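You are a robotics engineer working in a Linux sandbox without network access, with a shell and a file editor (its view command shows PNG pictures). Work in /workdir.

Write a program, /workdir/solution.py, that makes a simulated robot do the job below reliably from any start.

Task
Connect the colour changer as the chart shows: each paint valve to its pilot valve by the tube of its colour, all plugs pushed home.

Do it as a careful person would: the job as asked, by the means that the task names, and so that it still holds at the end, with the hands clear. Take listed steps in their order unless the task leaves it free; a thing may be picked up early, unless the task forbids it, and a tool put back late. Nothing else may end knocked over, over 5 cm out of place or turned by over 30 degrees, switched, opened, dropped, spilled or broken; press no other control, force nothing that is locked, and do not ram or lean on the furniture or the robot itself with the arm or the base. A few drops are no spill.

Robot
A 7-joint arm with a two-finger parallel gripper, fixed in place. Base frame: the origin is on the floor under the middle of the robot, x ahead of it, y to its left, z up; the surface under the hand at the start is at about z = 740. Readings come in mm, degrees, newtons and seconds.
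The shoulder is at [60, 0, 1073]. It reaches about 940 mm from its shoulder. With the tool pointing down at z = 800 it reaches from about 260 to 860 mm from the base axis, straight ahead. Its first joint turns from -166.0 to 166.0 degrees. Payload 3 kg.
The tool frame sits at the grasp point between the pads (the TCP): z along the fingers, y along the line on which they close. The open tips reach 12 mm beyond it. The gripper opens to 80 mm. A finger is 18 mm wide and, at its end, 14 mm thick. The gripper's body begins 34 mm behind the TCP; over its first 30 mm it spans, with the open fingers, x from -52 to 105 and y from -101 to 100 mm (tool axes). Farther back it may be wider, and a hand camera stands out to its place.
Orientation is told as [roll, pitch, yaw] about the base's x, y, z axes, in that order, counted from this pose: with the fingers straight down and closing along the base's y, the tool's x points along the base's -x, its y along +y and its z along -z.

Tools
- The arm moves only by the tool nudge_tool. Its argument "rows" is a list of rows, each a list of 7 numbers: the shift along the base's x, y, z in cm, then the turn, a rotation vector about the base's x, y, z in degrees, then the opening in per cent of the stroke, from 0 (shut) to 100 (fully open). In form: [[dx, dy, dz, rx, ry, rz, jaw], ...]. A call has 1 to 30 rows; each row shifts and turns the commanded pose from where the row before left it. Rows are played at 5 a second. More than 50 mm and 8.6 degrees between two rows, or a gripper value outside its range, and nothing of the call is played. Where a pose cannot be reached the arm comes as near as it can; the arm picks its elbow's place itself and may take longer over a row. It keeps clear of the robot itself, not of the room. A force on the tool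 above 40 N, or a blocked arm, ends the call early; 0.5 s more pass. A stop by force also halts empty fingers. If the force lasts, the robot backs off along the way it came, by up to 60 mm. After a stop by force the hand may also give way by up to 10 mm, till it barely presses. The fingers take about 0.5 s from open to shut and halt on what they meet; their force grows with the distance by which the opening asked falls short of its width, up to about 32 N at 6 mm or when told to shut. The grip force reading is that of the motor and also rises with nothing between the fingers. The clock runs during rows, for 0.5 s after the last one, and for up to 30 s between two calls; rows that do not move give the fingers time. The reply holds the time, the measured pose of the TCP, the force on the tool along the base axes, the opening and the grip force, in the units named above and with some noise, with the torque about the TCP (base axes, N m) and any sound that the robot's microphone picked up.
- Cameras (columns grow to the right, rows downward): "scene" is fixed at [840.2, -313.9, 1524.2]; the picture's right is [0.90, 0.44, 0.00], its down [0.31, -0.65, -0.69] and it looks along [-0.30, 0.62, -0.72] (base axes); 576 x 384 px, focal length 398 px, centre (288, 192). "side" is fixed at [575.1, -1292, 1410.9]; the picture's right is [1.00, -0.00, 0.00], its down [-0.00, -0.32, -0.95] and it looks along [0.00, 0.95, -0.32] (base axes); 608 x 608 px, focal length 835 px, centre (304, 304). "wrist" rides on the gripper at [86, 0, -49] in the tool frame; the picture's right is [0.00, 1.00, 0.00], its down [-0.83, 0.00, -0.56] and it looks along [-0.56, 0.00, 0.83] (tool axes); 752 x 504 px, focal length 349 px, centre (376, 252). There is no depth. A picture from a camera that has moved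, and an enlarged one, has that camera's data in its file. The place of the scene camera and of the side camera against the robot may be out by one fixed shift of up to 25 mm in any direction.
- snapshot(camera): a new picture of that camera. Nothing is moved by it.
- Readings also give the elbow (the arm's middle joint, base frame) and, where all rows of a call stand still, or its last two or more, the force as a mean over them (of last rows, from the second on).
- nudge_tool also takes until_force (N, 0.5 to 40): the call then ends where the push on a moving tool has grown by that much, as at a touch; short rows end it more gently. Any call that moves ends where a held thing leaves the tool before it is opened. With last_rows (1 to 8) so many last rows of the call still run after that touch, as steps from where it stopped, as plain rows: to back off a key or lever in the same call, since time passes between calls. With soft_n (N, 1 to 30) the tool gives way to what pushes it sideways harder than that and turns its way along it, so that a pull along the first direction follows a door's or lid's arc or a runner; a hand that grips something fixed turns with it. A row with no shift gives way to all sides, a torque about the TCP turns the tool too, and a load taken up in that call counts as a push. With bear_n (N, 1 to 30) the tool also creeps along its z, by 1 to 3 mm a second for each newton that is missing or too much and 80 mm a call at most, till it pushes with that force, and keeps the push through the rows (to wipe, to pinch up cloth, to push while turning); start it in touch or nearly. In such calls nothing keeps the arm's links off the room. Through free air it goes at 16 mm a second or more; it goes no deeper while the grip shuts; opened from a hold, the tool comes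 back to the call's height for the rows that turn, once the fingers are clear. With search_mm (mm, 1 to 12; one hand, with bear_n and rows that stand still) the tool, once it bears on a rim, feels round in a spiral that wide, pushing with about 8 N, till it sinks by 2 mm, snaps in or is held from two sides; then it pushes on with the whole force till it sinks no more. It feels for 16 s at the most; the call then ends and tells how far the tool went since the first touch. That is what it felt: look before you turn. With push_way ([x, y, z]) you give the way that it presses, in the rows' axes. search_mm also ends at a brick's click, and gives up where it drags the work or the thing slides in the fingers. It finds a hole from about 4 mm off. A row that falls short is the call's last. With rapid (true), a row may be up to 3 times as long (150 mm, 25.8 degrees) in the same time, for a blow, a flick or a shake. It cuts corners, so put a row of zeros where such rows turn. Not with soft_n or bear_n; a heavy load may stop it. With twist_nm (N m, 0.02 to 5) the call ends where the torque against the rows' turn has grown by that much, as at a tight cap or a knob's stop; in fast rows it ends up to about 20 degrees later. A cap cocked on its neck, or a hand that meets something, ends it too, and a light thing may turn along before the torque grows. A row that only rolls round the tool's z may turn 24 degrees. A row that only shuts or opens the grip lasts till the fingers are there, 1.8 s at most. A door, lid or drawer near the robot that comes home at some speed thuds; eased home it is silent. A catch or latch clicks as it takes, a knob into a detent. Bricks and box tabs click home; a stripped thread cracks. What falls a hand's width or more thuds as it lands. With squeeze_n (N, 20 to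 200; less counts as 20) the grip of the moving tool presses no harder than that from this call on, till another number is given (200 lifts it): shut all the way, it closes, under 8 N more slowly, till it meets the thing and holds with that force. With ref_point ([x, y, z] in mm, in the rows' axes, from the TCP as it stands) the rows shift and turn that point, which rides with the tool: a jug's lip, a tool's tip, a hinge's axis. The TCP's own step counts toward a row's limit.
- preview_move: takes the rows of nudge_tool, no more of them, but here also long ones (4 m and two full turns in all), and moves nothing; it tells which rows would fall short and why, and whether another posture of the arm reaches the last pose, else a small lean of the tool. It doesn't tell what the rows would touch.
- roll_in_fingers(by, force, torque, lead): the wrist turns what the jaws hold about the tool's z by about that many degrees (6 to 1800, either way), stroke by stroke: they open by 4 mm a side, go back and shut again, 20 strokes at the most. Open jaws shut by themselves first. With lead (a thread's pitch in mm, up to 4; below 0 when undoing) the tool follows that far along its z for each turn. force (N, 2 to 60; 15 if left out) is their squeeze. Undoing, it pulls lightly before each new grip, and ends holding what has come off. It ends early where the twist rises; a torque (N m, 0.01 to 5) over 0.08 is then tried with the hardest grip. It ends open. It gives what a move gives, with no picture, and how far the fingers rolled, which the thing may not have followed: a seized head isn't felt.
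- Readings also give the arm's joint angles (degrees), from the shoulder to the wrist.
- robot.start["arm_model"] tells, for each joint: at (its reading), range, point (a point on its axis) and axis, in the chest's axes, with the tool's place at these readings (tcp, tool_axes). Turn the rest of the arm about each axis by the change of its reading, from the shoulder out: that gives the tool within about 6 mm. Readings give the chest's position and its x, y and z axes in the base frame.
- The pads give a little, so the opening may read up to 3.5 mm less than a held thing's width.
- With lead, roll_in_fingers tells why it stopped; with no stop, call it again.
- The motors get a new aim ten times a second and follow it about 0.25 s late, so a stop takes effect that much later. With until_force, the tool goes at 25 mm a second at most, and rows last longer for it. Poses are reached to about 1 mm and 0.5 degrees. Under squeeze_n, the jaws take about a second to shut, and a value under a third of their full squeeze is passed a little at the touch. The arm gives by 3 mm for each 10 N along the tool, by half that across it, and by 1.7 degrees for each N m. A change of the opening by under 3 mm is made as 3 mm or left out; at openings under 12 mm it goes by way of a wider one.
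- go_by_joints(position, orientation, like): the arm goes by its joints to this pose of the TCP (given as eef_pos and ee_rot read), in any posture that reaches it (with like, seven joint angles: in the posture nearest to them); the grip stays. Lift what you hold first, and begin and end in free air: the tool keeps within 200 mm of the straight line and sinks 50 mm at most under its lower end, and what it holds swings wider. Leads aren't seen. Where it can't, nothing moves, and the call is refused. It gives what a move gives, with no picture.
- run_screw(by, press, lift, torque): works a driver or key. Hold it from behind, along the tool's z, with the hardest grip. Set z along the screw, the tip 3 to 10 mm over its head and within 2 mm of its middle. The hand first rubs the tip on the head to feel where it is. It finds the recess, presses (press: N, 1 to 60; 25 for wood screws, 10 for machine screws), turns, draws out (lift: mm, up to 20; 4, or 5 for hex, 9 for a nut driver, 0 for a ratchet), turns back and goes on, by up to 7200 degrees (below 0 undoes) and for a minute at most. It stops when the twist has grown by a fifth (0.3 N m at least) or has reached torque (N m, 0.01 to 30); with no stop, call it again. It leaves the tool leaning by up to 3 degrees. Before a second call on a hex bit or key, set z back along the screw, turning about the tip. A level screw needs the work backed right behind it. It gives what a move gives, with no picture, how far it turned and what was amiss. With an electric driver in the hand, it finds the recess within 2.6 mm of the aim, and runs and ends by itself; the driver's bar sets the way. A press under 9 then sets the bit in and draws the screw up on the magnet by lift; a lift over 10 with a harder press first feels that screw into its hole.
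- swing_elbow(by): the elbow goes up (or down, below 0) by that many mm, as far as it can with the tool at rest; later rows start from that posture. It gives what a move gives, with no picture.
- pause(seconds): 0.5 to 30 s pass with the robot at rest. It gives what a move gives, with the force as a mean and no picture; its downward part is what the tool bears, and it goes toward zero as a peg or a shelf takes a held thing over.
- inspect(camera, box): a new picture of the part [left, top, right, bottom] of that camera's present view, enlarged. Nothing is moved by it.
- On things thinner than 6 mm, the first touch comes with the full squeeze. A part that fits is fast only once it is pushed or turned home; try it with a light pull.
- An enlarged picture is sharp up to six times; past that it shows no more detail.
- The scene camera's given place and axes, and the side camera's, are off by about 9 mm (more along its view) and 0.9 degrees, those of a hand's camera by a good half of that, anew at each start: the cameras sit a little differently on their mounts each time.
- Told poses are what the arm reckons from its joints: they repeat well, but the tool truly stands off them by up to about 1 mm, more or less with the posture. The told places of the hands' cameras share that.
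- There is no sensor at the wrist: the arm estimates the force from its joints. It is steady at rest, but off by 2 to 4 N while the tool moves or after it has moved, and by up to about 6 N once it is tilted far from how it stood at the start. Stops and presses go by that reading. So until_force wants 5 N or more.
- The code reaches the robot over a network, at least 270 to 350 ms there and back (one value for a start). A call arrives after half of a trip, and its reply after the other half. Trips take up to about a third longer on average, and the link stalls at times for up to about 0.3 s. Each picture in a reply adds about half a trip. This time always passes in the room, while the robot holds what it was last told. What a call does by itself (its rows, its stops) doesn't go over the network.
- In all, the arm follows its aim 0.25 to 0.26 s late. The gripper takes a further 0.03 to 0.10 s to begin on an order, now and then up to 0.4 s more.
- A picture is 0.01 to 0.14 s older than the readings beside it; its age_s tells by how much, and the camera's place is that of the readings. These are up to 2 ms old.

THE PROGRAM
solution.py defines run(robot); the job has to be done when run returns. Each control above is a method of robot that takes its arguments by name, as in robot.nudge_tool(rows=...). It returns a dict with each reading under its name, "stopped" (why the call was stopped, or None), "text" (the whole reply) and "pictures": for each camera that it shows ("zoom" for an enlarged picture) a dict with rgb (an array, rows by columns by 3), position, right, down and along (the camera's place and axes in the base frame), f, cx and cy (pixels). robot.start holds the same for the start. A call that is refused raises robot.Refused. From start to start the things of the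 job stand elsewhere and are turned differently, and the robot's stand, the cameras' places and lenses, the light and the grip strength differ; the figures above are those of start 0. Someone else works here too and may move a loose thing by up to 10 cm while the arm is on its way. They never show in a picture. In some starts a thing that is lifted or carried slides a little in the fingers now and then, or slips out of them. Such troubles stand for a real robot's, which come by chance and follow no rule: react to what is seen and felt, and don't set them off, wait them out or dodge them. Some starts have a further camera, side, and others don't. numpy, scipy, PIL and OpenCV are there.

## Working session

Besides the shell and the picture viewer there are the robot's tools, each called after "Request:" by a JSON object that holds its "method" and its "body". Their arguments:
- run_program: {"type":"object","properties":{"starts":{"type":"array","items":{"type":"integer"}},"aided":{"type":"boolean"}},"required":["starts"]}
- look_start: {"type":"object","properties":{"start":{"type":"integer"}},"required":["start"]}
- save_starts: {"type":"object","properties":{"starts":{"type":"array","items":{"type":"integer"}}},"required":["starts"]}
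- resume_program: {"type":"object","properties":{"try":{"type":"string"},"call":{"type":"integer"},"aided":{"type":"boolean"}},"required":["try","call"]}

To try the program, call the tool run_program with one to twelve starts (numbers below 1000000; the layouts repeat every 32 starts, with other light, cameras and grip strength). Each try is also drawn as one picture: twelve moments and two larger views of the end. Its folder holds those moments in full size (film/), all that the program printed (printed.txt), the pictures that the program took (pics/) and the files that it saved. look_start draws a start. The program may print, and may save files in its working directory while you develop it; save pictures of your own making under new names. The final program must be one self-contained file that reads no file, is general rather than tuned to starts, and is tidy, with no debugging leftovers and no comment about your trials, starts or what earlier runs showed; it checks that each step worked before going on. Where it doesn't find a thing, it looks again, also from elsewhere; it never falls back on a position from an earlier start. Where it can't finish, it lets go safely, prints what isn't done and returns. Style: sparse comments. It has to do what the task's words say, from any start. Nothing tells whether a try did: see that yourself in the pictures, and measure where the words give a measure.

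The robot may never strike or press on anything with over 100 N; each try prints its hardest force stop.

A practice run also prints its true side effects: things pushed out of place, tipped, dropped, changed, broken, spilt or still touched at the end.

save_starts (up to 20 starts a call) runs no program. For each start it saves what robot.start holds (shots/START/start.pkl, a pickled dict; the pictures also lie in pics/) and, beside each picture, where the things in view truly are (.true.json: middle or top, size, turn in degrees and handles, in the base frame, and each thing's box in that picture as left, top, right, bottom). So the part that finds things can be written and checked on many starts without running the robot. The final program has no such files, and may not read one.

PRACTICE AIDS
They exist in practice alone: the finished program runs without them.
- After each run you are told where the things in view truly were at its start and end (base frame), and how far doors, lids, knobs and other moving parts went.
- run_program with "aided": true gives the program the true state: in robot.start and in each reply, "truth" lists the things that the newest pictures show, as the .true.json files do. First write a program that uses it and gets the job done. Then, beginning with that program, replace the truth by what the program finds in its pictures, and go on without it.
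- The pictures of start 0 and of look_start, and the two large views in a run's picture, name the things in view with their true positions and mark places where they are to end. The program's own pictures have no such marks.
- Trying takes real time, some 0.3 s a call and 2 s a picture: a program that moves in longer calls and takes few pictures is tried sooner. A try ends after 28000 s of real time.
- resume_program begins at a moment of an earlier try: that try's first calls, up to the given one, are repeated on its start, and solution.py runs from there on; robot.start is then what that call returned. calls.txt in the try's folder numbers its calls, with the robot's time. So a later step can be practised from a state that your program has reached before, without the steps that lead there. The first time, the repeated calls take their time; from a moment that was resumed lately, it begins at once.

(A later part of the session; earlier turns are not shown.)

```bash
cd /workdir; cat src/c_socket.py src/e2_plan.py
```

```text
def find_arc(view, image, centre, span, reach, shade):
    """Where a round pattern, shade(radius), best matches an upright strip: its contrast and its middle."""
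    def strip(margin):
        return grid(0, cell * np.arange(-20 - margin // 2, 21 + margin // 2),
                    cell * np.arange(round(span[0] / cell) - margin, round(span[1] / cell) + margin))

    cell = 0.2
    template = blur(shade(np.linalg.norm(strip(0), axis=-1)), 1.5)
    patch = view.sample(image, centre + strip(round(reach / cell)))
    scores = cv2.matchTemplate(patch, template, cv2.TM_CCOEFF)
    score, shift = peak(scores * (1 - 0.3 * np.linspace(-1, 1, scores.shape[1]) ** 2))
    return score / (template.size * template.var()), centre + np.r_[0, shift * cell]


def find_held(view, expected, y):
    """The held plug and the socket's hole, from a close view between the shut fingers."""
    rgb, socket = blur(view.rgb, 1), np.array([0, y, SOCKET_Z])
    brass = (rgb[..., 0] - rgb[..., 2]) / (rgb[..., 0] + 20)
    ring, hole = find_arc(view, brass, socket, (-9.5, 8), 3, lambda r: (r > 5.75) & (r < 8.5))
    hole = hole if ring > 0.25 else socket
    solid = ramp(np.linalg.norm(rgb - view.sample(rgb, hole - 9.5 * UP), axis=-1), 15, 45)
    half = np.array([PLUG_SHOULDER, 0, 0])
    edge, front = find_arc(view, solid, expected + half, (5.2, 7.4), 5, lambda r: r < 6.4)
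    band, rear = find_arc(view, np.log(rgb.mean(-1) + 10), expected - half, (3, 7.5), 3.2,
                          lambda r: abs(r - 4.9) > 0.8)
    LOG("held", "ring", ring, hole - socket, "front", edge, front - expected, "rear", band, rear - expected)  # DEV
    front = front if edge > 0.5 else expected + half
    rear = rear if band > 0.08 else expected - half
    return Plug(None, [*(front + rear) / 2, 0, np.degrees((front - rear)[2] / (2 * PLUG_SHOULDER))]), hole


def seat_gap(sight, colour, y):
    """How far a plug stands off its socket, from the face that shows between its barrel and the ring."""
    cell = 0.25
    pixels = sight.project(grid(0, y + np.arange(-2.5, 2.6, 0.5), SOCKET_Z + np.arange(-16, 10.5, cell)))
    chroma, light = (lookup(image, pixels) for image in (np.hypot(sight.a, sight.b), sight.light))
    own = chroma + (colour == "white") * (light - np.median(light[:, -4:])).clip(0)
    rim = np.minimum(np.maximum.accumulate(own, 1), np.maximum.accumulate(own[:, ::-1], 1)[:, ::-1])
    face = cell * np.median(ramp(own / (rim + 1), 0.7, 0.4).clip(0, rim > 25).sum(1))
    return face * abs(sight.pos[0]) / (sight.pos[2] - SOCKET_Z)


LEAN, CARRY_Z = 25.0, 75.0
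GRIP_BACK, GRIP_ABOVE = 5.5, 9.2
BLOCKED, BURIED = 3.5, 6.0
HAND = np.array([(x * u, y * v, z) for u in (-1, 1) for v in (-1, -0.5, 0, 0.5, 1)
                 for x, y, z in ((9, 28, 12), (10, 40, -24), (20, 102, -34), (20, 102, -70), (28, 102, -110))]
                + [(x, y * v, z) for v in (-1, 0, 1)
                   for x, y, z in ((-52, 17, -48), (-52, 17, -86), (98, 45, -49), (113, 45, -70))])


class Grasp:
    """spot: the point to be held; pos: the tool's place."""

    def __init__(self, spot, pos, yaw, lean, opening, cost):
        self.spot, self.pos, self.yaw, self.lean, self.opening, self.cost = spot, pos, yaw, lean, opening, cost

    @property
    def axes(self):
        return tool_axes(self.yaw, self.lean)

    @property
    def hover(self):
        return self.pos - 65 * self.axes[:, 2]


class Move:
    """Takes a plug to a socket or, without one, lays plug or tube elsewhere; way: (x, y, yaw) corners."""

    def __init__(self, plug, grasp, way, cost, socket=None, by_tube=False, height=CARRY_Z):
        self.plug, self.grasp, self.way, self.cost = plug, grasp, way, cost
        self.socket, self.by_tube, self.height = socket, by_tube, height
        self.before = self.after = None
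        self.twist, self.hindrances = 0.0, {}

    def poses(self):
        return [(np.array([x, y, self.height]), tool_axes(yaw, self.grasp.lean)) for x, y, yaw in self.way]


def plug_beads(plug):
    """Obstacles are rows of (x, y, z, radius, rigid)."""
    stations = np.arange(-20, 24, 3.0)
    radii = np.interp(stations, [-22, -14, -10, 10, 14], [3, 4.5, PLUG_R, PLUG_R, 2.5])
    return np.c_[plug.along(stations), radii, np.full(len(radii), plug.socket is not None)]


def tube_beads(plug):
    index = np.arange(len(plug.tube))
    return np.c_[plug.tube.clip([-1e4, -1e4, TUBE_R]), np.full(len(index), TUBE_R),
                 (index < 2) & (plug.socket is not None)]


def beads(plugs):
    rows = [part(plug) for plug in plugs for part in (plug_beads, tube_beads)]
    return np.vstack(rows + [[-999.0, 0, 0, 0, 0]])


def far_end(plug):
    """Beads of the mate and of the tube beyond this plug's trace."""
    return np.vstack([plug_beads(plug.mate), tube_beads(plug.mate)[:max(68 - len(plug.tube), 0)]])


def lowest(lean):
    """The tool's height at which the fingertips just clear the bench."""
    return 12 * np.cos(np.radians(lean)) + 9 * np.sin(np.radians(abs(lean))) + 1


def crowding(pos, axes, opening, things, doubt=0.0):
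    """Cost of what the fingers would meet on their way in to each of several grasps."""
    x, y, z = np.moveaxis((things[:, :3] - pos[:, None]) @ axes, -1, 0)

    def gap(thickness):
        outside = np.stack([abs(x) - 9, abs(y) - opening[:, None] / 2 - thickness, z - 12])
        return np.linalg.norm(outside.clip(0), axis=0) + outside.max(0).clip(None, 0) - things[:, 3]

    tip, flank = gap(14.5), gap(14.5 + 12 * ramp(z, -6, -24))
    room = np.where(things[:, 4] > 0, flank, tip + 2 * ramp(things[:, 2], 10, 20)).min(1)
    return (0.7 * (3 - room).clip(0) + 0.05 * (-flank.min(1)).clip(0)
            + 0.3 * ramp(room, 10, 0) + doubt * ramp(room, 25, 3))


def hand_cost(arm, pos, axes):
    points = pos[:, None] + HAND @ axes.swapaxes(1, 2)
    height = changer_height(points, 3)
    hits = ((height > 0) & (points[..., 2] < height + 3)).any(1)
    return np.where(hits | (arm.stretch(pos, axes) > REACH), np.inf, 0)


def wrist_cost(arm, pos, yaw):
    """Grows as the hand turns aside, steeply toward the ends of the last joint's range."""
    return (yaw / 125) ** 2 + ((yaw - yaw_of(-arm.inward(pos)) - 35) / 130) ** 8


def laid(plug, chain, socket):
    """The two plugs as they would lie with the chain, the first one in that socket or loose."""
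    line = resample(chain[2:-2], int(TUBE_LENGTH / TUBE_STEP) + 1)
    droop = (SOCKET_Z - TUBE_R) * np.cos(np.pi / 2 * ramp(TUBE_STEP * np.arange(len(line)), 0, 120)) ** 2
    tube = np.c_[line, 4 + droop * (socket is not None) + droop[::-1] * (plug.mate.socket is not None)]
    pair = []
    for joints, own, y in ((chain, tube, socket), (chain[::-1], tube[::-1], plug.mate.socket)):
        pose = [*(0.1 * joints[0] + 0.9 * joints[1]), PLUG_R, yaw_of(joints[0] - joints[2]), 0]
        pair.append(Plug(plug.colour, pose if y is None else seat(y)))
        pair[-1].tube, pair[-1].socket, pair[-1].score, pair[-1].doubt = own, y, 1.0, 0.9
    pair[0].mate, pair[1].mate = pair[1], pair[0]
    return tuple(pair)


def crosses_itself(chain):
    joints = chain @ [1, 1j]
    side = ((joints - joints[:-1, None]) * np.diff(joints).conj()[:, None]).imag
    straddles = side[:, :-1] * side[:, 1:] < -1e-3
    return (straddles & straddles.T).any()


def winding(chain):
    return wrap(np.diff(yaw_of(np.diff(chain, axis=0)))).sum()


def anchored(plug):
    return [] if plug.mate.socket is None else [LINKS - 2, LINKS - 1, LINKS]


class Planner:
    """Chooses moves that leave the other loose plugs free to be grasped."""

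    def __init__(self, arm, sockets):
        self.arm, self.sockets = arm, sockets
        self.tried = []

    def best(self, colour, spot, pos, yaw, lean, opening, cost, things, doubt=0.0):
        axes = tool_axes(yaw, lean)
        things = things[np.linalg.norm(things[:, :2] - spot[:2], axis=1).argsort()[:150]]
        cost = cost + crowding(pos, axes, opening, things, doubt) + hand_cost(self.arm, pos, axes)
        for move in self.tried:
            if move.plug.colour == colour and np.linalg.norm((move.grasp.spot - spot)[:2]) < 12:
                cost = cost + 0.7 + (abs(yaw - move.grasp.yaw) < 7)
        i = cost.argmin()
        return Grasp(spot, pos[i], yaw[i], lean[i], opening[i], cost[i])

    def plug_grasp(self, plug, others, doubt=0.0):
        """The best grasp from which a plug can be pushed home."""
        things = np.vstack([others, tube_beads(plug)[6:], far_end(plug)])
        close = things[abs(things[:, :2] - plug.pos[:2]).max(1) < 35]
        offsets = close[:, None, :3] - plug.along(np.arange(-20, 25, 4.0))
        covered = (np.linalg.norm(offsets[..., :2], axis=-1) < close[:, 3:4] + 3) & (offsets[..., 2] > 2)
        tilt = np.clip(plug.pose[4], -35, 4) if abs(plug.pose[4]) > 3.5 else 0
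        skew, back, lean = grid(np.arange(-40, 41, 10), [3, GRIP_BACK, 8.5], LEAN + tilt).reshape(-1, 3).T
        yaw, slant = plug.pose[3] + skew, np.radians(abs(skew))
        pos = plug.along(2 - back) - 2 * heading(yaw, tilt) + GRIP_ABOVE * heading(yaw, tilt + 90)
        flat = tilt == 0 and plug.pos[2] < PLUG_R + 2
        pos[:, 2] = np.maximum(0 if flat else pos[:, 2], lowest(lean))
        opening = 2 * (PLUG_R / np.cos(slant) + 11 * np.tan(slant) + 2.5)
        cost = ((skew / 28) ** 2 + abs(back - GRIP_BACK) / 8 + wrist_cost(self.arm, pos, yaw) + abs(tilt) / 30
                + ((plug.pose[4] - tilt) / 7) ** 2 + 1.5 * covered.any())
        return self.best(plug.colour, plug.pos, pos, yaw, lean, opening, cost, things, doubt)

    def shifting_grasp(self, colour, spot, direction, radius, things):
        """The best grasp of a plug or tube that is only to be laid elsewhere."""
        skew, turn, lean = grid([-40, -20, 0, 20, 40], [0, 180], [0, LEAN]).reshape(-1, 3).T
        yaw, slant = wrap(direction + skew + turn), np.radians(abs(skew))
        pos = spot + (lean / 12)[:, None] * heading(yaw)
        pos[:, 2] = np.maximum(lowest(lean), spot[2] + 6)
        opening = 2 * (radius / np.cos(slant) + 9 * np.tan(slant) + 4)
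        straightened = wrist_cost(self.arm, pos, yaw - direction).clip(0, 3)
        cost = (skew / 45) ** 2 + 0.5 * (wrist_cost(self.arm, pos, yaw) + straightened) + lean / 50
        return self.best(colour, spot, pos, yaw, lean, opening, cost, things)

    def insertion(self, plug, y, others=()):
        grasp = self.plug_grasp(plug, beads(others), plug.doubt)
        x0, y0 = grasp.hover[:2]
        out = min(x0, -70, -25 - 105 * np.sin(np.radians(min(abs(grasp.yaw), 90))))
        way = [(x0, y0, grasp.yaw), (out, y0, grasp.yaw), (-70, y, 0)]
        return Move(plug, grasp, way, grasp.cost if plug.score else np.inf, socket=y)

    def insertions(self, pair):
        """All insertions that can follow from a tube's lie, with the lie that each leaves."""
        moves = []
        for plug in pair:
            for y in self.sockets[plug.colour]:
                if plug.socket is not None or plug.mate.socket == y:
                    continue
                move, chain = self.insertion(plug, y), chain_of(plug)
                way = [(*move.grasp.pos[:2], plug.pose[3]), *move.way, (-PLUG_SHOULDER - GRIP_BACK, y, 0)]
                chain = slide(chain, [0, 1, 2], anchored(plug), ride(chain[:3], [way], 15))[0]
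                move.before, move.after = pair, laid(plug, chain, y)
                if plug.mate.socket is None:
                    plain_bow = 180 * np.sign(2 * y - sum(self.sockets[plug.colour]))
                    move.twist = 8 * (abs(winding(chain) - plain_bow) > 180) + 3 * crosses_itself(chain)
                    move.after[1].score = plug.mate.score
                moves += [move] + self.insertions(move.after)
        return moves

    def hindrance(self, move, pair):
        """What another tube, lying so, adds to the cost of an insertion."""
        plug = move.plug
        if pair not in move.hindrances:
            things, extra = beads(pair), 0.0
            if move.cost < BLOCKED and np.linalg.norm(things[:, :2] - plug.pos[:2], axis=1).min() < 55:
                cost = self.plug_grasp(plug, things, max(plug.doubt, pair[0].doubt)).cost
                extra = np.clip(cost - move.cost, 0, BLOCKED)
            if plug.doubt == pair[0].doubt == 0 and None in (pair[0].socket, pair[1].socket):
                offsets = things[:, None, :3] - plug.tube
                extra += 1.2 * (offsets[np.linalg.norm(offsets[..., :2], axis=-1) < 7, 2].sum() > 4)
            move.hindrances[pair] = extra
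        return move.hindrances[pair]

    def order(self, pairs, moves):
        """Beam search for the cheapest order: its total, and (move, cost, the other tubes then) per step."""
        lies = list(pairs) + [move.after for move in moves]
        before = np.array([lies.index(move.before) for move in moves])
        table = np.array([[self.hindrance(move, lie) if lie[0].colour != move.plug.colour else 0
                           for move in moves] for lie in lies])
        own, twist = np.array([(min(move.cost, BLOCKED), move.twist) for move in moves]).T
        hold = np.array([move.plug.mate.socket is not None for move in moves])
        begun = np.array([(one.socket is None) != (other.socket is None) for one, other in lies], float)
        states, totals = (np.arange(len(lies)) < len(pairs))[None], np.zeros(1)
        history = []
        for step in range(sum(plug.socket is None for pair in pairs for plug in pair)):
            costs = own + states @ table
            costs = np.where(costs < BLOCKED, costs, BURIED + hold + 0.2 * (costs - BLOCKED))
            parent, chosen = np.nonzero(states[:, before])
            urgency = np.where(costs < BLOCKED, 1.01, 0.995) ** step
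            left_waiting = (states @ begun)[:, None] - hold
            sums = totals[parent] + (costs * urgency + twist + 2.5 * left_waiting)[parent, chosen]
            rank = sums.argsort()[:4000]
            parent, chosen, sums = parent[rank], chosen[rank], sums[rank]
            grown, every = states[parent], np.arange(len(parent))
            grown[every, before[chosen]], grown[every, len(pairs) + chosen] = False, True
            keep = np.sort(np.unique(grown @ 2 ** np.arange(len(lies)), return_index=True)[1])
            history.append((states, costs, parent[keep], chosen[keep]))
            states, totals = grown[keep], sums[keep]
        plan, i = [], 0
        for states, costs, parent, chosen in history[::-1]:
            move, cost, i = moves[chosen[i]], costs[parent[i], chosen[i]], parent[i]
            others = [plug for k in np.flatnonzero(states[i]) if lies[k] is not move.before for plug in lies[k]]
            plan.insert(0, (move, cost, others))
        return totals[0], plan

    def handles(self, plug, others):
        """Up to three places near a plug to shift it by: (grasp, held joints, whether on the tube)."""
        found = []
        if plug.score:
            things = np.vstack([others, far_end(plug), tube_beads(plug)[6:]])
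            grasp = self.shifting_grasp(plug.colour, plug.pos, plug.pose[3], PLUG_R, things)
            found.append((grasp.cost - 0.5, grasp, [0, 1, 2], False))
        for end in (plug, plug.mate):
            own, rest = tube_beads(end), np.vstack([others, far_end(end), plug_beads(end)])
            for i in range(2, len(own) - 3, 2):
                arc = TUBE_STEP * i if end is plug else TUBE_LENGTH - TUBE_STEP * i
                if end is plug or arc > TUBE_STEP * len(plug.tube):
                    things = np.vstack([rest, own[:max(i - 7, 0)], own[i + 8:]])
                    direction, joint = yaw_of(own[i - 1] - own[i + 1]), 2 + int(arc / LINK)
                    grasp = self.shifting_grasp(plug.colour, own[i, :3], direction, TUBE_R, things)
                    found.append((grasp.cost + arc / 80, grasp, [joint, joint + 1], True))
        chosen = []
        for _, grasp, joints, by_tube in sorted(found, key=lambda item: item[0]):
            if grasp.cost < 2 * BURIED and all(abs(joints[0] - other[1][0]) > 2 for other in chosen):
                chosen.append((grasp, joints, by_tube))
        return chosen[:3]

    def shifts(self, plug, handle, things):
        """Moves that lay a plug elsewhere by one handle, costed without regard to how it then lies."""
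        (grasp, joints, by_tube), chain = handle, chain_of(plug)
        start, crossed = np.r_[grasp.pos[:2], grasp.yaw], crosses_itself(chain)
        straighten = np.clip(-yaw_of(chain[joints[0]] - chain[joints[-1]]), -90 - grasp.yaw, 170 - grasp.yaw)
        turns = [0, straighten] if joints[0] < 7 and abs(straighten) > 25 else [0]
        ends = start + grid(np.arange(-160, 81, 40), np.arange(-180, 181, 45), turns).reshape(-1, 3)
        slack = LINK * (LINKS - 1.5 - joints[-1]) - 25 if anchored(plug) else np.inf
        ends = ends[(abs(ends[:, :2] - [-165, 0]) < [105, 420]).all(1) & (abs(ends - start).max(1) > 20)
                    & (np.linalg.norm(ends[:, :2] - chain[-3], axis=1) < slack)]
        if len(ends) == 0:
            return
        steps = ride(chain[joints], [[start, end] for end in ends], 10)
        for end, result in zip(ends, slide(chain, joints, anchored(plug), steps)):
            path = np.linspace(start, end, 12)
            beside = np.linalg.norm(things[:, None, :2] - path[:, :2], axis=-1).min(1) < 30
            height = max([30, grasp.pos[2], *(things[beside, 2] + things[beside, 3] + 16)])
            places = np.c_[path[:, :2], np.r_[np.full(11, height), 16]]
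            cost = 2 + grasp.cost + 0.5 * by_tube + joints[0] / 12 + np.linalg.norm(end - start) / 250
            cost += hand_cost(self.arm, places, tool_axes(path[:, 2], grasp.lean)).max()
            cost += (-235 - result[[1, -2], 0]).clip(0).sum() / 10 + (-300 - result[:, 0]).clip(0).mean() / 15
            pushed = joints[0] > 3 and (result[1] - chain[1]) @ plug.axis[:2] > 10
            if cost < np.inf and not pushed:
                move = Move(plug, grasp, [start, end], cost + 2 * (crosses_itself(result) > crossed), None, by_tube, height)
                move.after = laid(plug, result, None)
                yield move

    def promising_shifts(self, plug, others_now, others_then):
        things, later = beads(others_now), beads(others_then)

        def promise(move):
            costs = [self.plug_grasp(end, later, 1.5).cost for end in move.after if end.socket is None]
            if costs[0] >= BLOCKED:
                move.cost += 2 + (move.after[0].pos[0] - plug.pos[0]) / 40
            return move.cost + sum(cost if cost < BLOCKED else BURIED for cost in costs)

        for handle in self.handles(plug, things):
            yield from sorted(self.shifts(plug, handle, things), key=promise)[:3]

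    def choose(self, plugs):
        """The next move, or None."""
        pairs = {plug.colour: (plug, plug.mate) for plug in plugs}
        options = {colour: self.insertions(pair) for colour, pair in pairs.items()}
        if not any(options.values()):
            return None
        total, plan = self.order(pairs.values(), sum(options.values(), []))
        LOG("plan", round(total, 1), " ".join(f"{m.plug.colour[:3]}{m.socket:.0f}:{c + m.twist:.1f}" for m, c, _ in plan))  # DEV

        def others(colour):
            return [plug for plug in plugs if plug.colour != colour]

        stuck, choices = [], []
        for move, cost, others_then in plan:
            colour = move.plug.colour
            plug = move.plug if move.before is pairs[colour] else next(
                first.plug.mate for first, _, _ in plan if first.after is move.before)
            if cost + move.twist >= BLOCKED:
                stuck.append((plug, others_then))
            if plug is move.plug and not choices:
                direct = self.insertion(plug, move.socket, others(colour))
                if direct.cost < BLOCKED:
                    choices.append((total + 4 * (move is not plan[0][0]), direct))
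                elif cost < BLOCKED:
                    stuck.append((plug, others_then))
        for plug, others_then in stuck[:3]:
            for move in self.promising_shifts(plug, others(plug.colour), others_then):
                lies = {**pairs, plug.colour: move.after}
                moves = {**options, plug.colour: self.insertions(move.after)}
                choices.append((move.cost + self.order(lies.values(), sum(moves.values(), []))[0], move))
        first = plan[0][0]
        tight = self.insertion(first.plug, first.socket, others(first.plug.colour))
        if BLOCKED <= tight.cost < BURIED:
            choices.append((total + tight.cost - BLOCKED, tight))
        return min(choices, key=lambda choice: choice[0], default=(0, None))[1]
```

```bash
cd /workdir; cat src/c_see.py src/b_fixture.py
```

```text
def colour_planes(rgb, grey):
    """Brightness and the two chroma components, balanced so that `grey` is neutral."""
    r, g, b = np.moveaxis(rgb.astype(np.float32) * np.float32(grey.mean() / grey), -1, 0)
    return (r + g + b) / 3, r - (g + b) / 2, (g - b) * np.float32(0.866)


def neutral_of(rgb):
    pixels = rgb[::4, ::4].reshape(-1, 3).astype(float)
    low, high = pixels.min(1), pixels.max(1)
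    pixels = pixels[(low > 50) & (high < 245) & (low > 0.72 * high)]
    return np.median(pixels / pixels.mean(1, keepdims=True), 0) if len(pixels) > 50 else np.ones(3)


class Sight(View):
    """A wrist view with a soft mask for each tube colour and for brass."""

    BANDS = {"red": (-25, 12), "orange": (12, 38), "brown": (10, 35), "yellow": (42, 75),
             "brass": (33, 68), "green": (90, 175), "blue": (190, 243), "purple": (247, 315)}

    def __init__(self, picture, frame, mount):
        super().__init__(picture, frame, mount)
        self.light, self.a, self.b = colour_planes(self.rgb, neutral_of(self.rgb))
        a, b = blur(self.a, 0.6), blur(self.b, 0.6)
        hue, chroma = np.degrees(np.arctan2(b, a)), np.hypot(a, b)
        hue -= 9 * blur(ramp(self.rgb[..., 0].astype(np.float32), 246, 254), 0.8)
        small = cv2.medianBlur(self.light[::3, ::3].clip(0, 255).astype(np.uint8), 21)
        ground = np.maximum(cv2.resize(small, hue.shape[::-1]).astype(np.float32), 60)
        tinted = ramp(chroma / (self.light + 40), 0.10, 0.24)
        self.masks = {name: tinted * ramp(abs(wrap(hue - (lo + hi) / 2)) - (hi - lo) / 2, 2, -2)
                      for name, (lo, hi) in self.BANDS.items()}
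        level = (ground + np.percentile(ground, 70)) / 2
        pale = blur(self.light, 0.7)
        vivid = cv2.dilate((1.25 * chroma + 0.4 * pale) * self.masks["orange"], np.ones((5, 5))) / level
        self.masks["orange"] *= ramp(vivid, 0.74, 0.86)
        self.masks["brown"] *= ramp(vivid, 0.92, 0.80)
        self.masks["white"] = (1 - tinted) * ramp(pale / np.maximum(ground, level).clip(0, 225), 1.02, 1.12)
        self.ridges = {colour: blur(self.masks[colour], 1.6) for colour in COLOURS}

    def contrast(self, name, pixels):
        """Values that are higher on the named material than around it."""
        if name == "white":
            return lookup(self.light, pixels)
        hue = np.radians(np.mean(self.BANDS[name]))
        return lookup(self.a, pixels) * np.cos(hue) + lookup(self.b, pixels) * np.sin(hue)

    def clear(self, pixels):
        """Whether pixels are in the picture and not on the open fingers."""
        u, v = pixels[..., 0], pixels[..., 1]
        side, down = abs(u - self.centre[0]) / self.f, (v - self.centre[1]) / self.f
        hidden = (down > 0.21) & (side > 0.27) & (side < 0.45 + down)
        return (u >= 0) & (v >= 0) & (u <= self.rgb.shape[1] - 1) & (v <= self.rgb.shape[0] - 1) & ~hidden


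class Probe:
    """Reads pictures at points in space, as a mean over the sights that show each point."""

    def __init__(self, sights, points):
        self.sights = sights
        self.pixels = [sight.project(points).astype(np.float32) for sight in sights]
        seen = [sight.clear(pixels) for sight, pixels in zip(sights, self.pixels)]
        self.count = sum(seen)
        self.weights = [(ok / np.maximum(self.count, 1.5)).astype(np.float32) for ok in seen]

    def mean(self, images):
        return sum(lookup(image, pixels) * weight
                   for image, pixels, weight in zip(images, self.pixels, self.weights))

    def mask(self, name):
        return self.mean(sight.masks[name] for sight in self.sights)


class Plug:
    """pose: the barrel's middle (x, y, z), then the pin's yaw and pitch."""

    def __init__(self, colour, pose):
        self.colour, self.pose = colour, np.array(pose, float)
        self.score, self.doubt, self.tube = 0.0, 0.0, np.zeros((0, 3))
        self.socket = self.mate = None

    @property
    def pos(self):
        return self.pose[:3]

    @property
    def axis(self):
        return heading(*self.pose[3:])

    def along(self, distances):
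        return self.pos + np.multiply.outer(distances, self.axis)


def plug_axes(pose):
    axis, side = heading(*pose[3:]), heading(pose[3] + 90)
    return np.stack([axis, side, heading(pose[3], pose[4] + 90)], 1)


def plug_outline(view, pose, pin=True):
    """Visible outline of each part: plug-frame points, picture normals, part, whether on the barrel."""
    axes = plug_axes(pose)
    eye = (view.pos - pose[:3]) @ axes

    def seen(points):
        return view.project(points @ axes.T + pose[:3])

    def surface(s, radius, angle):
        return np.stack(np.broadcast_arrays(s, radius * np.cos(angle), radius * np.sin(angle)), -1)

    facing, apart = np.arctan2(eye[2], eye[1]), np.hypot(*eye[1:])
    outlines, hulls = [], []
    for rear, front, r0, r1 in PLUG_PARTS:
        r_at_eye = r0 + (r1 - r0) * (eye[0] - rear) / (front - rear)
        limb = np.arccos(np.clip(r_at_eye / apart, -1, 1))
        angles = np.linspace(-np.pi, np.pi, int(5 * r1), endpoint=False)
        points, beside, rims = [], [], []
        for s, radius, cap_shows in ((rear, r0, eye[0] < rear), (front, r1, eye[0] > front)):
            edge = facing + angles[(abs(angles) < limb) != cap_shows]
            points.append(surface(s, radius, edge))
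            beside.append(surface(s, radius, edge + 0.01))
            rims.append(surface(s, radius, angles))
        share = np.arange(1.5, front - rear - 1, 2.5) / (front - rear)
        for side in (-limb, limb) if 0 < limb < np.pi else ():
            for line, t in ((points, share), (beside, share + 0.01)):
                line.append(surface(rear + t * (front - rear), r0 + t * (r1 - r0), facing + side))
        points, rims = np.vstack(points), seen(np.vstack(rims))
        normals = unit(seen(np.vstack(beside)) - seen(points))[:, ::-1] * [1, -1]
        normals *= np.sign(((seen(points) - rims.mean(0)) * normals).sum(1, keepdims=True))
        outlines.append((points, normals))
        hulls.append(cv2.convexHull(rims.astype(np.float32)))

    nearest = 0 if eye[0] > PLUG_SHOULDER else 2 if eye[0] < -PLUG_SHOULDER else 1
    result = []
    for part, (points, normals) in enumerate(outlines):
        inside = np.array([[cv2.pointPolygonTest(hull, tuple(uv), False) > 0 for hull in hulls]
                           for uv in seen(points) + normals])
        show = ~inside[:, abs(np.arange(3) - nearest) < abs(part - nearest)].any(1)
        show &= (points[:, 0] > PLUG_TAIL + 0.1) & (pin | (points[:, 0] < PLUG_SHOULDER - 3))
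        result.append((points[show], normals[show], np.full(show.sum(), part), inside[show].any(1)))
    return [np.concatenate(column) for column in zip(*result)]


def edge_profiles(sight, colour, pose, offsets, pin):
    """How strongly the picture steps down across the plug's outline, at offsets in mm."""
    points, normals, part, inner = plug_outline(sight, pose, pin)
    pixels = sight.project(points @ plug_axes(pose).T + pose[:3])
    scale = sight.f / ((pose[:3] - sight.pos) @ sight.axes[:, 2])
    lines = pixels[:, None] + scale * offsets[:, None] * normals[:, None]
    lines = lines.clip(0, np.array(sight.light.shape[::-1]) - 1)
    own, brass = sight.contrast(colour, lines), sight.contrast("brass", lines)
    profile = np.where((part == 1)[:, None], own, brass)
    distinct = colour not in ("orange", "yellow", "brown")
    profile[inner] = distinct * (2 * profile - own - brass)[inner]
    spacing = offsets[1] - offsets[0]
    sigma = max(0.8 / scale, 0.12)
    steps = -2.5 * sigma / spacing * ndimage.gaussian_filter1d(profile, sigma / spacing, order=1)
    return points, normals, pixels, scale, steps


def fit_plug(sights, colour, pose, doubt, reaches=(3.0, 2.0, 1.5), pin=True):
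    """Pulls the plug's outline onto edges; doubt(pose) gives the residuals of what is expected."""
    support = 0.0
    for reach in reaches:
        offsets = np.linspace(-reach - 1, reach + 1, 61)
        found = []
        for sight in sights:
            points, normals, pixels, scale, steps = edge_profiles(sight, colour, pose, offsets, pin)
            best = (steps * np.exp(-0.3 * (offsets / reach) ** 4)).argmax(1)
            weight = ramp(steps[np.arange(len(best)), best], 4, 20)
            target = pixels + scale * offsets[best, None] * normals
            found.append((sight, points, normals * (weight / scale)[:, None], target, weight))

        def misfit(x, found=found):
            axes = plug_axes(x)
            errors = [((sight.project(points @ axes.T + x[:3]) - target) * pull).sum(1)
                      for sight, points, pull, target, _ in found]
            return np.concatenate(errors + [doubt(x)])

        fit = least_squares(misfit, pose, loss="cauchy", f_scale=reach / 3, max_nfev=8)
        weights = np.concatenate([item[-1] for item in found])
        pose, support = fit.x, np.mean(weights * (abs(fit.fun[:len(weights)]) < weights * reach / 2))
    return pose, support


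def plug_score(sights, colour, poses):
    """How well the masks match plugs at these poses, 1 at best."""
    poses = np.asarray(poses)[..., None, :]
    axis, side = heading(poses[..., 3], poses[..., 4]), heading(poses[..., 3] + 90)

    def share(name, spots):
        s, t = np.array(spots, float).T[:, :, None]
        points = poses[..., :3] + s * axis + t * side
        return Probe(sights, points).mask(name).mean(-1)

    barrel = share(colour, [(s, t) for s in (-9, -3, 3, 9) for t in (-4.5, 0, 4.5)])
    around = share(colour, [(s, t * u) for s, t in ((-19, 8), (-7, 10), (7, 10), (20, 7)) for u in (-1, 1)])
    pin, ferrule = share("brass", [(19, 0), (23, 0)]), share("brass", [(-16, 0), (-19, 0)])
    tube = share(colour, [(-27, 0), (-31, 0), (-35, 0)]) - share(colour, [(30, 0), (34, 0)])
    return 0.45 * (barrel - around) + 0.2 * (pin + ferrule) + 0.15 * tube


def lying(pose):
    return [0.03 * (pose[2] - PLUG_R), 0.03 * pose[4], min(pose[2] - PLUG_R + 2, 0)]


def overlap(one, other):
    a, b = (plug.along(np.arange(-12, 13, 3.0)) * [1, 1, 0.5] for plug in (one, other))
    return np.linalg.norm(a[:, None] - b, axis=-1).min() < 6


def trace_tube(sights, plug, length, goal=None):
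    """Follows a tube from its plug by a beam search for a smooth line that all sights agree on."""
    images = [sight.ridges[plug.colour] for sight in sights]
    bends = np.array([(yaw, pitch) for yaw in (-24, -14, -7, -2, 2, 7, 14, 24) for pitch in (-9, -3, 0, 3, 9)])
    effort = (bends[:, 0] / 40) ** 2 + (bends[:, 1] / 30) ** 2
    paths = plug.along(np.array([[PLUG_TAIL]]))
    angles, costs = np.array([[plug.pose[3] + 180, -plug.pose[4]]]), np.zeros(1)
    for left in np.arange(length - TUBE_STEP, -1, -TUBE_STEP):
        turned = angles[:, None] + bends
        tips = paths[:, -1:] + TUBE_STEP * heading(turned[..., 0], turned[..., 1])
        cost = costs[:, None] + effort + 1 - Probe(sights, tips).mean(images)
        cost += 0.3 * np.maximum(1 - tips[..., 2], 0) + 0.001 * tips[..., 2] + 2 * (changer_height(tips) > 0)
        rank = cost if goal is None else cost + 0.2 * np.maximum(
            np.linalg.norm(tips - goal, axis=-1) - left - 12, 0)
        order = rank.ravel().argsort()[:1000]
        tips, turned = tips.reshape(-1, 3)[order], turned.reshape(-1, 2)[order]
        cells = np.rint(np.c_[tips / [1.5, 1.5, 2], turned / 10]) @ 1000.0 ** np.arange(5)
        keep = np.sort(np.unique(cells, return_index=True)[1])[:90]
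        paths = np.concatenate([paths[order[keep] // len(bends)], tips[keep, None]], 1)
        angles, costs = turned[keep], cost.ravel()[order[keep]]
    return paths[0], Probe(sights, paths[0]).mean(images)


def judged_plug(sights, colour, pose):
    """A loose plug fitted from a rough pose, scored by masks, edges and the tube behind it."""
    pose, support = fit_plug(sights, colour, pose, lying)
    plug = Plug(colour, pose)
    backing = trace_tube(sights, plug, 45)[1][2:].mean()
    plug.score = 0.4 * plug_score(sights, colour, pose) + 0.35 * support + 0.25 * backing
    plug.info = (plug_score(sights, colour, pose), support, backing)  # DEV
    return plug


def find_loose(sights, levels, colour, known):
    """The plugs of a colour that are not among the known ones."""
    wanted = 2 - sum(plug.colour == colour for plug in known)
    spots = []
    for points, probe, by_brass in levels if wanted else ():
        thick = blur(probe.mask(colour) ** 2, 2) * by_brass
        for i, j in np.argwhere((thick > 0.2) & (thick == cv2.dilate(thick, np.ones((9, 9))))):
            spots.append((thick[i, j], *points[i, j]))
    tries = np.array([[x, y, 0, yaw, 0] for x in range(-6, 7, 2) for y in range(-6, 7, 2)
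                      for yaw in range(-180, 180, 12)])
    rough = []
    for _, *place in sorted(spots, reverse=True)[:14]:
        near = [sight for sight in sights if sight.clear(sight.project(np.array(place)))]
        if len(near) > 1:
            poses = tries + np.r_[place, 0, 0]
            scores = plug_score(near, colour, poses)
            rough.append((scores.max(), poses[scores.argmax()], near))
    plugs = []
    for score, pose, near in sorted(rough, key=lambda item: -item[0])[:8]:
        sure = [plug for plug in plugs if plug.score > 0.72]
        if score < 0.35 or len(sure) >= wanted:
            break
        if any(overlap(Plug(colour, pose), other) for other in known + sure):
            continue
        plug = judged_plug(near, colour, pose)
        if plug.score < 0.78:
            plug = max(plug, judged_plug(near, colour, pose + [0, 0, 0, 180, 0]), key=lambda p: p.score)
        plug.pose[3] = wrap(plug.pose[3])
        if plug.score > 0.5 and not any(overlap(plug, other) and other.score >= plug.score
                                        for other in known + plugs):
            plugs = [other for other in plugs if not overlap(plug, other)] + [plug]
    return sorted(plugs, key=lambda plug: -plug.score)[:wanted]


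def seat(y):
    return np.array([-PLUG_SHOULDER, y, SOCKET_Z, 0, 0])


def find_seated(sights, colour, y, latched):
    """The plug of that colour in the socket at y, if there is one."""
    plug = Plug(colour, seat(y))
    plug.score, plug.socket = 1.0, y
    near = [sight for sight in sights if sight.clear(sight.project(plug.pos))]
    share = Probe(near, grid([-20, -15, -10], [y - 3, y + 3], SOCKET_Z)).mask(colour).mean() if near else 0
    if latched and share < 0.5: LOG("weak seated", colour, y, share)  # DEV
    if latched or share < 0.3:
        return plug if latched and share > 0.15 else None
    plug.pose, support = fit_plug(near, colour, seat(y), lambda pose: (pose - seat(y)) * [0.02, 0.3, 0.5, 0.1, 0.2],
                                  pin=False)
    ferrule = Probe(near, plug.along(np.array([-16.0, -19]))).mask("brass").mean()
    return plug if support > 0.35 and ferrule > 0.3 and (abs(plug.pose - seat(y)) < IN_SOCKET).all() else None


def find_plugs(sights, sockets, latched, known=()):
    """The known plugs and all others in sight; sockets gives each colour's two y."""
    known = list(known)
    for colour, ys in sockets.items():
        for y in ys:
            if all(plug.socket != y for plug in known) and sum(plug.colour == colour for plug in known) < 2:
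                known += filter(None, [find_seated(sights, colour, y, y in latched)])
    levels = []
    for z in (PLUG_R, 17, 28, SOCKET_Z) if len(known) < len(SOCKET_Y) else ():
        points = grid(np.arange(-340, 120, 2.0), np.arange(-600, 600, 2.0), z)
        probe = Probe(sights, points)
        by_brass = ramp(cv2.dilate(probe.mask("brass"), np.ones((21, 21))), 0.2, 0.6)
        levels.append((points, probe, by_brass * (changer_height(points) == 0)))
    loose = [plug for colour in COLOURS for plug in find_loose(sights, levels, colour, known)]
    for plug in sorted(loose, key=lambda plug: -plug.score):
        if not any(overlap(plug, other) for other in known):
            plug.socket = next((y for y in sockets[plug.colour]
                                if (abs(plug.pose - seat(y)) < IN_SOCKET).all()), None)
            known.append(plug)
    return known


def join_up(sights, found):
    """Pairs the plugs and traces their tubes. A hidden mate is added, with no score, at its tube's end."""
    plugs, full = list(found), int(TUBE_LENGTH / TUBE_STEP) + 1
    for plug in found:
        plug.mate = next((p for p in found if p.colour == plug.colour and p is not plug), None)
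        plug.tube = None
    for plug in found:
        if plug.tube is not None:
            continue
        goal = plug.mate and plug.mate.along(PLUG_TAIL)
        line, backing = trace_tube(sights, plug, TUBE_LENGTH, goal)
        seen = ndimage.uniform_filter1d(backing, 7) > 0.25
        seen[:4] = True
        plug.tube = line[np.logical_and.accumulate(seen)]
        if plug.mate is None:
            yaw = yaw_of(plug.tube[-1] - plug.tube[-4])
            end = plug.tube[-1] + (TUBE_STEP * (full - len(plug.tube)) - PLUG_TAIL) * heading(yaw)
            plug.mate = Plug(plug.colour, [*end[:2], PLUG_R, yaw, 0])
            plug.mate.mate, plug.mate.tube = plug, plug.mate.along(np.array([PLUG_TAIL]))
            plugs.append(plug.mate)
        elif seen.all() and np.linalg.norm(line[-1] - goal) < 12:
            plug.mate.tube = np.vstack([goal, line[-2::-1]])
    return plugs


def changer_height(points, margin=0.0):
    """Height of the valve blocks, and of the chart behind them, under each point."""
    x, y = points[..., 0] + margin, abs(points[..., 1]) - margin
    height = np.where(x > 14, 117.0, np.where((x > 5) & (y > 160), 110.0, 73.0))
    height = np.maximum(height * (x < 75 + 2 * margin), np.minimum((x - 60) * 1.75, 290))
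    return height * ((x > 0) & (y < 307))


def guess_changer(view):
    """Best (score, x, y, yaw) for the rows of coloured caps and labels between dark blocks."""
    hue, sat, val = cv2.split(cv2.cvtColor(blur(view.rgb, 0.7) / 255, cv2.COLOR_RGB2HSV))
    step, pad = 5.0, 70
    xs, ys = np.arange(-200, 1200, step), np.arange(-1100, 1100, step)

    def level(mask, z):
        return np.pad(blur(view.sample(mask, grid(xs, ys, z)), 0.8), pad)

    marks = []
    for y, centre in zip(PAINT_Y, HUES.values()):
        mask = (abs(wrap(hue - centre)) < (13 if centre < 90 else 28)) & (sat > 0.35) & (val > 0.15)
        marks += [(level(mask, CAP_Z), CAP_X, y), (level(mask, LABEL_Z), 0, y)]
    dark = 0.25 * level((val < 0.5 * np.percentile(val, 80)) & (sat < 0.35), 20)
    marks += [(dark, 0, y) for y in PILOT_Y]
    best = (0.0, 0.0, 0.0, 0.0)
    for yaw in np.arange(-120, 120, 2.0):
        total, turn = 0, turn_z(yaw)[:2, :2]
        for image, x, y in marks:
            i, j = np.rint(turn @ [x, y] / step).astype(int) + pad
            total = total + image[i:i + len(xs), j:j + len(ys)]
        i, j = np.unravel_index(total.argmax(), total.shape)
        best = max(best, (total[i, j], xs[i], ys[j], yaw))
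    return best


def peak(scores):
    """Height and sub-cell place of a score map's maximum, counted from the map's middle."""
    i, j = np.array(np.unravel_index(scores[1:-1, 1:-1].argmax(), np.array(scores.shape) - 2)) + 1
    fine = [0.5 * (a - c) / min(a - 2 * b + c, -1e-6)
            for a, b, c in (scores[i - 1:i + 2, j], scores[i, j - 1:j + 2])]
    if max(np.abs(fine)) > 1:
        return 0.0, np.zeros(2)
    return scores[i, j], np.array([i, j]) + fine - (np.array(scores.shape) - 1) / 2


def find_rings(view, reach, ys=SOCKET_Y):
    """The sockets' brass rings as (expected point, point seen on the blocks' face)."""
    cell = 0.25
    span = np.arange(-11, 11.1, cell)
    radius = np.hypot(*np.meshgrid(span, span))
    template = blur((radius > 5.75) & (radius < 8.5), 2.5)
    span = np.arange(-11 - reach, 11.1 + reach, cell)
    found = []
    for y in ys:
        points = grid(0, y + span, SOCKET_Z + span)
        if view.shows(points).all():
            patch = view.sample(view.rgb, points)
            scores = cv2.matchTemplate(patch[..., 0] - patch[..., 2], template, cv2.TM_CCOEFF_NORMED)
            score, shift = peak(scores)
            if score > 0.8:
                centre = np.array([0, y, SOCKET_Z])
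                found.append((centre, centre + np.r_[0, shift * cell]))
    return found


def adjust(sightings, frame, mount):
    """Fits the work frame and the wrist camera's mounting error to ring sightings."""
    def misfit(x):
        errors = [(View(picture, x[:4], x[4:]).project(points) - pixels).ravel()
                  for picture, points, pixels in sightings]
        return np.concatenate(errors + [x[4:7] / 8, x[7:] / 0.8, [(x[2] - BENCH_Z) / 10]])

    fit = least_squares(misfit, np.r_[frame, mount], loss="soft_l1")
    return fit.x[:4], fit.x[4:], np.sqrt(np.mean(fit.fun[:-7] ** 2))
```

```bash
cd /workdir; cat dev/build.sh dev/devhooks.py dev/ed.py dev/lib.py dev/t8.py dev/stat.sh dev/tr.sh; ls dev; ls
```

```text
#!/bin/bash
cd /workdir
if [ "$1" = final ]; then cat src/*.py | grep -v '# DEV$' > solution.py
else cat src/a_core.py dev/devhooks.py $(ls src/*.py | tail -n +2) > solution.py; fi
python3 -m py_compile solution.py && wc -l solution.py
import pickle, time
np.set_printoptions(precision=1, suppress=True, linewidth=200)
CALLS = [0]
def LOG(*a):
    with open("log.txt", "a") as f: print(f"[{CALLS[0]}]", *[np.round(x, 2) if isinstance(x, (float, np.floating)) else x for x in a], file=f)
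def SAY(*a):
    print(f'[{CALLS[0]}]', *[np.round(x, 2) if isinstance(x, (float, np.floating)) else x for x in a])
STD = ('clock','eef_pos','ee_rot','wrist_force','wrist_torque','grip_width','grip_force','joint angles','elbow','chest position','chest axes',"joints allow a turn about the tool's z of",'mean force')
def TRACE(arm):
    r = arm.reading
    extra = [l for l in r['text'].split('\n') if l.split(':')[0] not in STD]
    with open('trace.txt', 'a') as f:
        print(CALLS[0], r['clock'], arm.pos, np.array(r['ee_rot']) - [0, 0, arm.frame[3]], 'F', arm.force, 'w', arm.width, np.array(r['joint angles']).round(), extra, file=f)
def SAVE(name, obj):
    pickle.dump(obj, open(f'{CALLS[0]:04d}_{name}.pkl', 'wb'))
class Counted:
    def __init__(s, robot): s._r = robot
    def __getattr__(s, k):
        a = getattr(s._r, k)
        if k in ('start', 'Refused'): return a
        def f(**kw):
            CALLS[0] += 1
            return a(**kw)
        return f


def sub(p,*pairs):
    p='/workdir/src/'+p;s=open(p).read()
    for a,b in pairs:
        assert s.count(a)==1,(p,a,s.count(a))
        s=s.replace(a,b)
    open(p,'w').write(s)
def between(p,a,b,new):
    p='/workdir/src/'+p;s=open(p).read();i=s.index(a);j=s.index(b,i) if b else len(s)
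    open(p,'w').write(s[:i]+new+s[j:])
import pickle,time,glob,json,sys,os
from PIL import Image
for _f in sorted(glob.glob('/workdir/src/*.py')):
    exec(compile(open(_f).read(),_f,'exec'))
np.set_printoptions(precision=1, suppress=True, linewidth=200)
def LOG(*a): print(*[np.round(x, 2) if isinstance(x, (float, np.floating)) else x for x in a])
def SAVE(*a): pass
def ticks(im,k,a0,b0,sa,sb,every=10):
    im=np.ascontiguousarray(im.clip(0,255).astype(np.uint8)); e=int(every*k)
    for i in range(0,im.shape[1],e): cv2.putText(im,str(int(a0+sa*i/k)),(i,12),0,0.35,(255,0,255))
    for i in range(0,im.shape[0],e): cv2.putText(im,str(int(b0+sb*i/k)),(2,i+4),0,0.35,(255,0,255))
    im[::e,::5]=(0,255,255); im[::5,::e]=(0,255,255)
    return im
def tile(ims,cols,out='/workdir/pics/a.png'):
    h=max(i.shape[0] for i in ims);w=max(i.shape[1] for i in ims)
    M=np.zeros((h*((len(ims)+cols-1)//cols),w*cols,3),np.uint8)
    for n,i in enumerate(ims):
        if i.ndim==2:i=np.dstack([i]*3)
        M[n//cols*h:n//cols*h+i.shape[0],n%cols*w:n%cols*w+i.shape[1]]=i.clip(0,255)
    Image.fromarray(M).save(out)
def vray(v,uv): return unit(v.axes@np.r_[(np.array(uv)-v.centre)/v.f,1])
def vtri(obs):
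    A=np.zeros((3,3));b=np.zeros(3)
    for v,P in obs:
        d=unit(np.array(P)-v.pos) if len(P)==3 else vray(v,P);M=np.eye(3)-np.outer(d,d);A+=M;b+=M@v.pos
    return np.linalg.solve(A,b)
RGB={'red':(255,0,0),'orange':(255,140,0),'yellow':(220,220,0),'green':(0,200,0),'blue':(0,80,255),'purple':(170,0,255),'white':(0,255,255),'brown':(120,60,20)}
def overlay(v,plugs,k=1.0):
    im=cv2.resize(v.rgb,None,fx=k,fy=k,interpolation=cv2.INTER_CUBIC)
    for p in plugs:
        for q in (v.project(p.tube)+.5)*k-.5 if len(p.tube) else []: cv2.circle(im,(int(q[0]*16),int(q[1]*16)),16,(0,0,0),-1,cv2.LINE_AA,4)
        if v.shows(p.pos):
            pts=plug_outline(v,p.pose)[0]
            for q in (v.project(pts@plug_axes(p.pose).T+p.pos)+.5)*k-.5: cv2.circle(im,(int(q[0]*16),int(q[1]*16)),12 if v.f<500 else 40,(255,0,255),-1,cv2.LINE_AA,4)
    return im
def topview(plugs,k=1.6,y0=480,extra=None,labels=True):
    im=np.full((int(380*k),int(2*y0*k),3),235,np.uint8)
    P=lambda p:(int((y0-p[1])*k),int((50-p[0])*k))
    cv2.rectangle(im,P([50,307]),P([0,-307]),(90,90,90),-1)
    for y in SOCKET_Y: cv2.circle(im,P([3,y]),3,(255,200,0),-1)
    segs=[]
    for p in plugs:
        for a,b in zip(p.tube,p.tube[1:]): segs.append((a[2],a,b,RGB[p.colour],4.4))
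        segs+= [(p.pos[2],*p.along(np.array([-22,25.])),(190,160,60),5),(p.pos[2]+.1,*p.along(np.array([-8,8.])),RGB[p.colour],13)]
    for z,a,b,c,w in sorted(segs,key=lambda s:s[0]): cv2.line(im,P(a),P(b),c,int(w*k))
    for p in plugs:
        for q in p.tube[5::7] if labels else []: cv2.putText(im,str(int(round(q[2]))),P(q),0,0.35,(0,0,0))
    if extra: extra(im,P)
    return im
SOCK={c:(PAINT_Y[i],PILOT_Y[n-1]) for i,(c,n) in enumerate(zip(COLOURS,(2,4,1,3,7,5,8,6)))}
def loadpic(path):
    c=json.load(open(path[:-4]+'.json'))
    for k in ('position','right','down','along'): c[k]=np.array(c[k],float)
    c['rgb']=np.array(Image.open(path).convert('RGB')); return c
def load_survey(f):
    frame,mount,L=pickle.load(open(f,'rb'));plugs=[]
    for c,pose,tube,sock,score in L:
        p=Plug(c,pose);p.tube=tube;p.socket=sock;p.score=score;plugs.append(p)
    for p in plugs: p.mate=next((q for q in plugs if q.colour==p.colour and q is not p),None)
    return frame,mount,plugs
def rundir(r): return glob.glob(f'/workdir/runs/*{r}')[0]
def survey_pics(r,call,n=7):
    fs=sorted(glob.glob(rundir(r)+'/pics/*_wrist.png'),key=lambda f:int(os.path.basename(f).split('_')[0]))
    return [loadpic(f) for f in [f for f in fs if int(os.path.basename(f).split('_')[0])<=call][-n:]]
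def TRACE(*a): pass
def fake_arm(r,frame):
    s=int(r.split('start')[1])%32
    class R: start=pickle.load(open(f'/workdir/shots/{s}/start.pkl','rb'))
    a=Arm(R);a.frame=frame;return a
def pic_files(r):
    """call number -> picture file"""
    calls=[int(l.split()[0]) for l in open(rundir(r)+'/calls.txt') if l.split()[-1] in('snapshot','inspect')]
    fs=sorted([f for f in glob.glob(rundir(r)+'/pics/*.png') if not os.path.basename(f).startswith('000_')],key=lambda f:int(os.path.basename(f).split('_')[0]))
    assert len(fs)==len(calls),(len(fs),len(calls))
    return dict(zip(calls,fs))
def survey_pics(r,call,n=8):
    return [loadpic(f) for c,f in [(c,f) for c,f in pic_files(r).items() if c<=call][-n:]]
import re
def trace_rows(r):
    R={}
    for l in open(rundir(r)+'/trace.txt'):
        g=re.findall(r'\[([^\]]*)\]',l)
        R[int(l.split()[0])]=[np.array(x.split(),float) for x in g[:4]]
    return R
def log_rows(r):
    for l in open(rundir(r)+'/log.txt'):
        m=re.match(r'\[(\d+)\] (.*)',l)
        if m: yield int(m[1]),m[2]
def nums(s): return np.array(re.findall(r'-?\d+\.?\d*',s),float)
# planner rollouts on the model
import lib
from lib import *
lib.LOG=lambda *a:0
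ims=[]
for r,idx in [(a.split(':')[0],int(a.split(':')[1])) for a in sys.argv[1:]]:
    frame,mount,plugs=load_survey(sorted(glob.glob(rundir(r)+'/*survey.pkl'))[idx]);plugs=[p for p in plugs if p.mate]
    P=Planner(fake_arm(r,frame),SOCK);out=[]
    for n in range(26):
        t=time.time();m=P.choose(plugs)
        if m is None: break
        p=m.plug;ch=chain_of(p);P.tried.append(m)
        if m.socket: j=[0,1,2];way=[(*m.grasp.pos[:2],p.pose[3]),*m.way,(-18.5,m.socket,0)]
        else:
            k=np.linalg.norm((ch[1:]+ch[:-1])/2-m.grasp.spot[:2],axis=1).argmin();j=[k,k+1] if m.by_tube else [0,1,2];way=m.way
        res=slide(ch,j,anchored(p),ride(ch[j],[way]))[0]
        if not m.socket:
            def ex(im,Q):
                cv2.arrowedLine(im,Q(way[0]),Q(way[1]),(0,0,0),2);cv2.polylines(im,[np.array([Q(q) for q in res])],False,(255,0,255),1)
            ims.append(topview(plugs,.5,extra=ex,labels=False))
        plugs=[q for q in plugs if q.colour!=p.colour]+list(laid(p,res,m.socket))
        out.append(f"{p.colour[:3]}>{m.socket or 'DRAG'}({m.cost:.1f},{time.time()-t:.0f}s)")
    print(r,sum(p.socket is None for p in plugs),' '.join(out))
if ims: tile(ims,3)
#!/bin/bash
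for d in /workdir/runs/$1_start*; do echo "$(basename $d) $(tail -1 $d/calls.txt | cut -d' ' -f2)s: $(grep -oE '^\[[0-9]+\] (PICK FAILED|[A-Z]{3,}( [A-Z]{4,})?[0-9]?|NO SNAP|weak|search)' $d/log.txt | cut -d' ' -f2- | sort | uniq -c | awk '{n=$1;$1="";printf "%s=%s",$0,n}')"; done
#!/bin/bash
awk -v a=$2 -v b=$3 '$1>=a && $1<=b' /workdir/runs/$1/trace.txt | sed -E "s/'stops so far: ([0-9]+), the hardest at ([0-9]+) N'/S\1:\2/; s/ +/ /g; s/; the commanded.*//; s/the force on the tool //" | cut -c1-230
awk -F'[][]' -v a=$2 -v b=$3 '$2>=a && $2<=b' /workdir/runs/$1/log.txt | grep -v plan | sed -E 's/ +/ /g'
base.py
build.sh
cal.py
cal0.pkl
devhooks.py
ed.py
lib.py
mont.py
seq.py
src_010
stat.sh
t1.py
t10.py
t11.py
t12.py
t2.py
t3.py
t4.py
t5.py
t6.py
t7.py
t8.py
t9.py
tr.sh
u.py
zm.py
__pycache__
dev
pics
runs
shots
solution.py
src
start0
```

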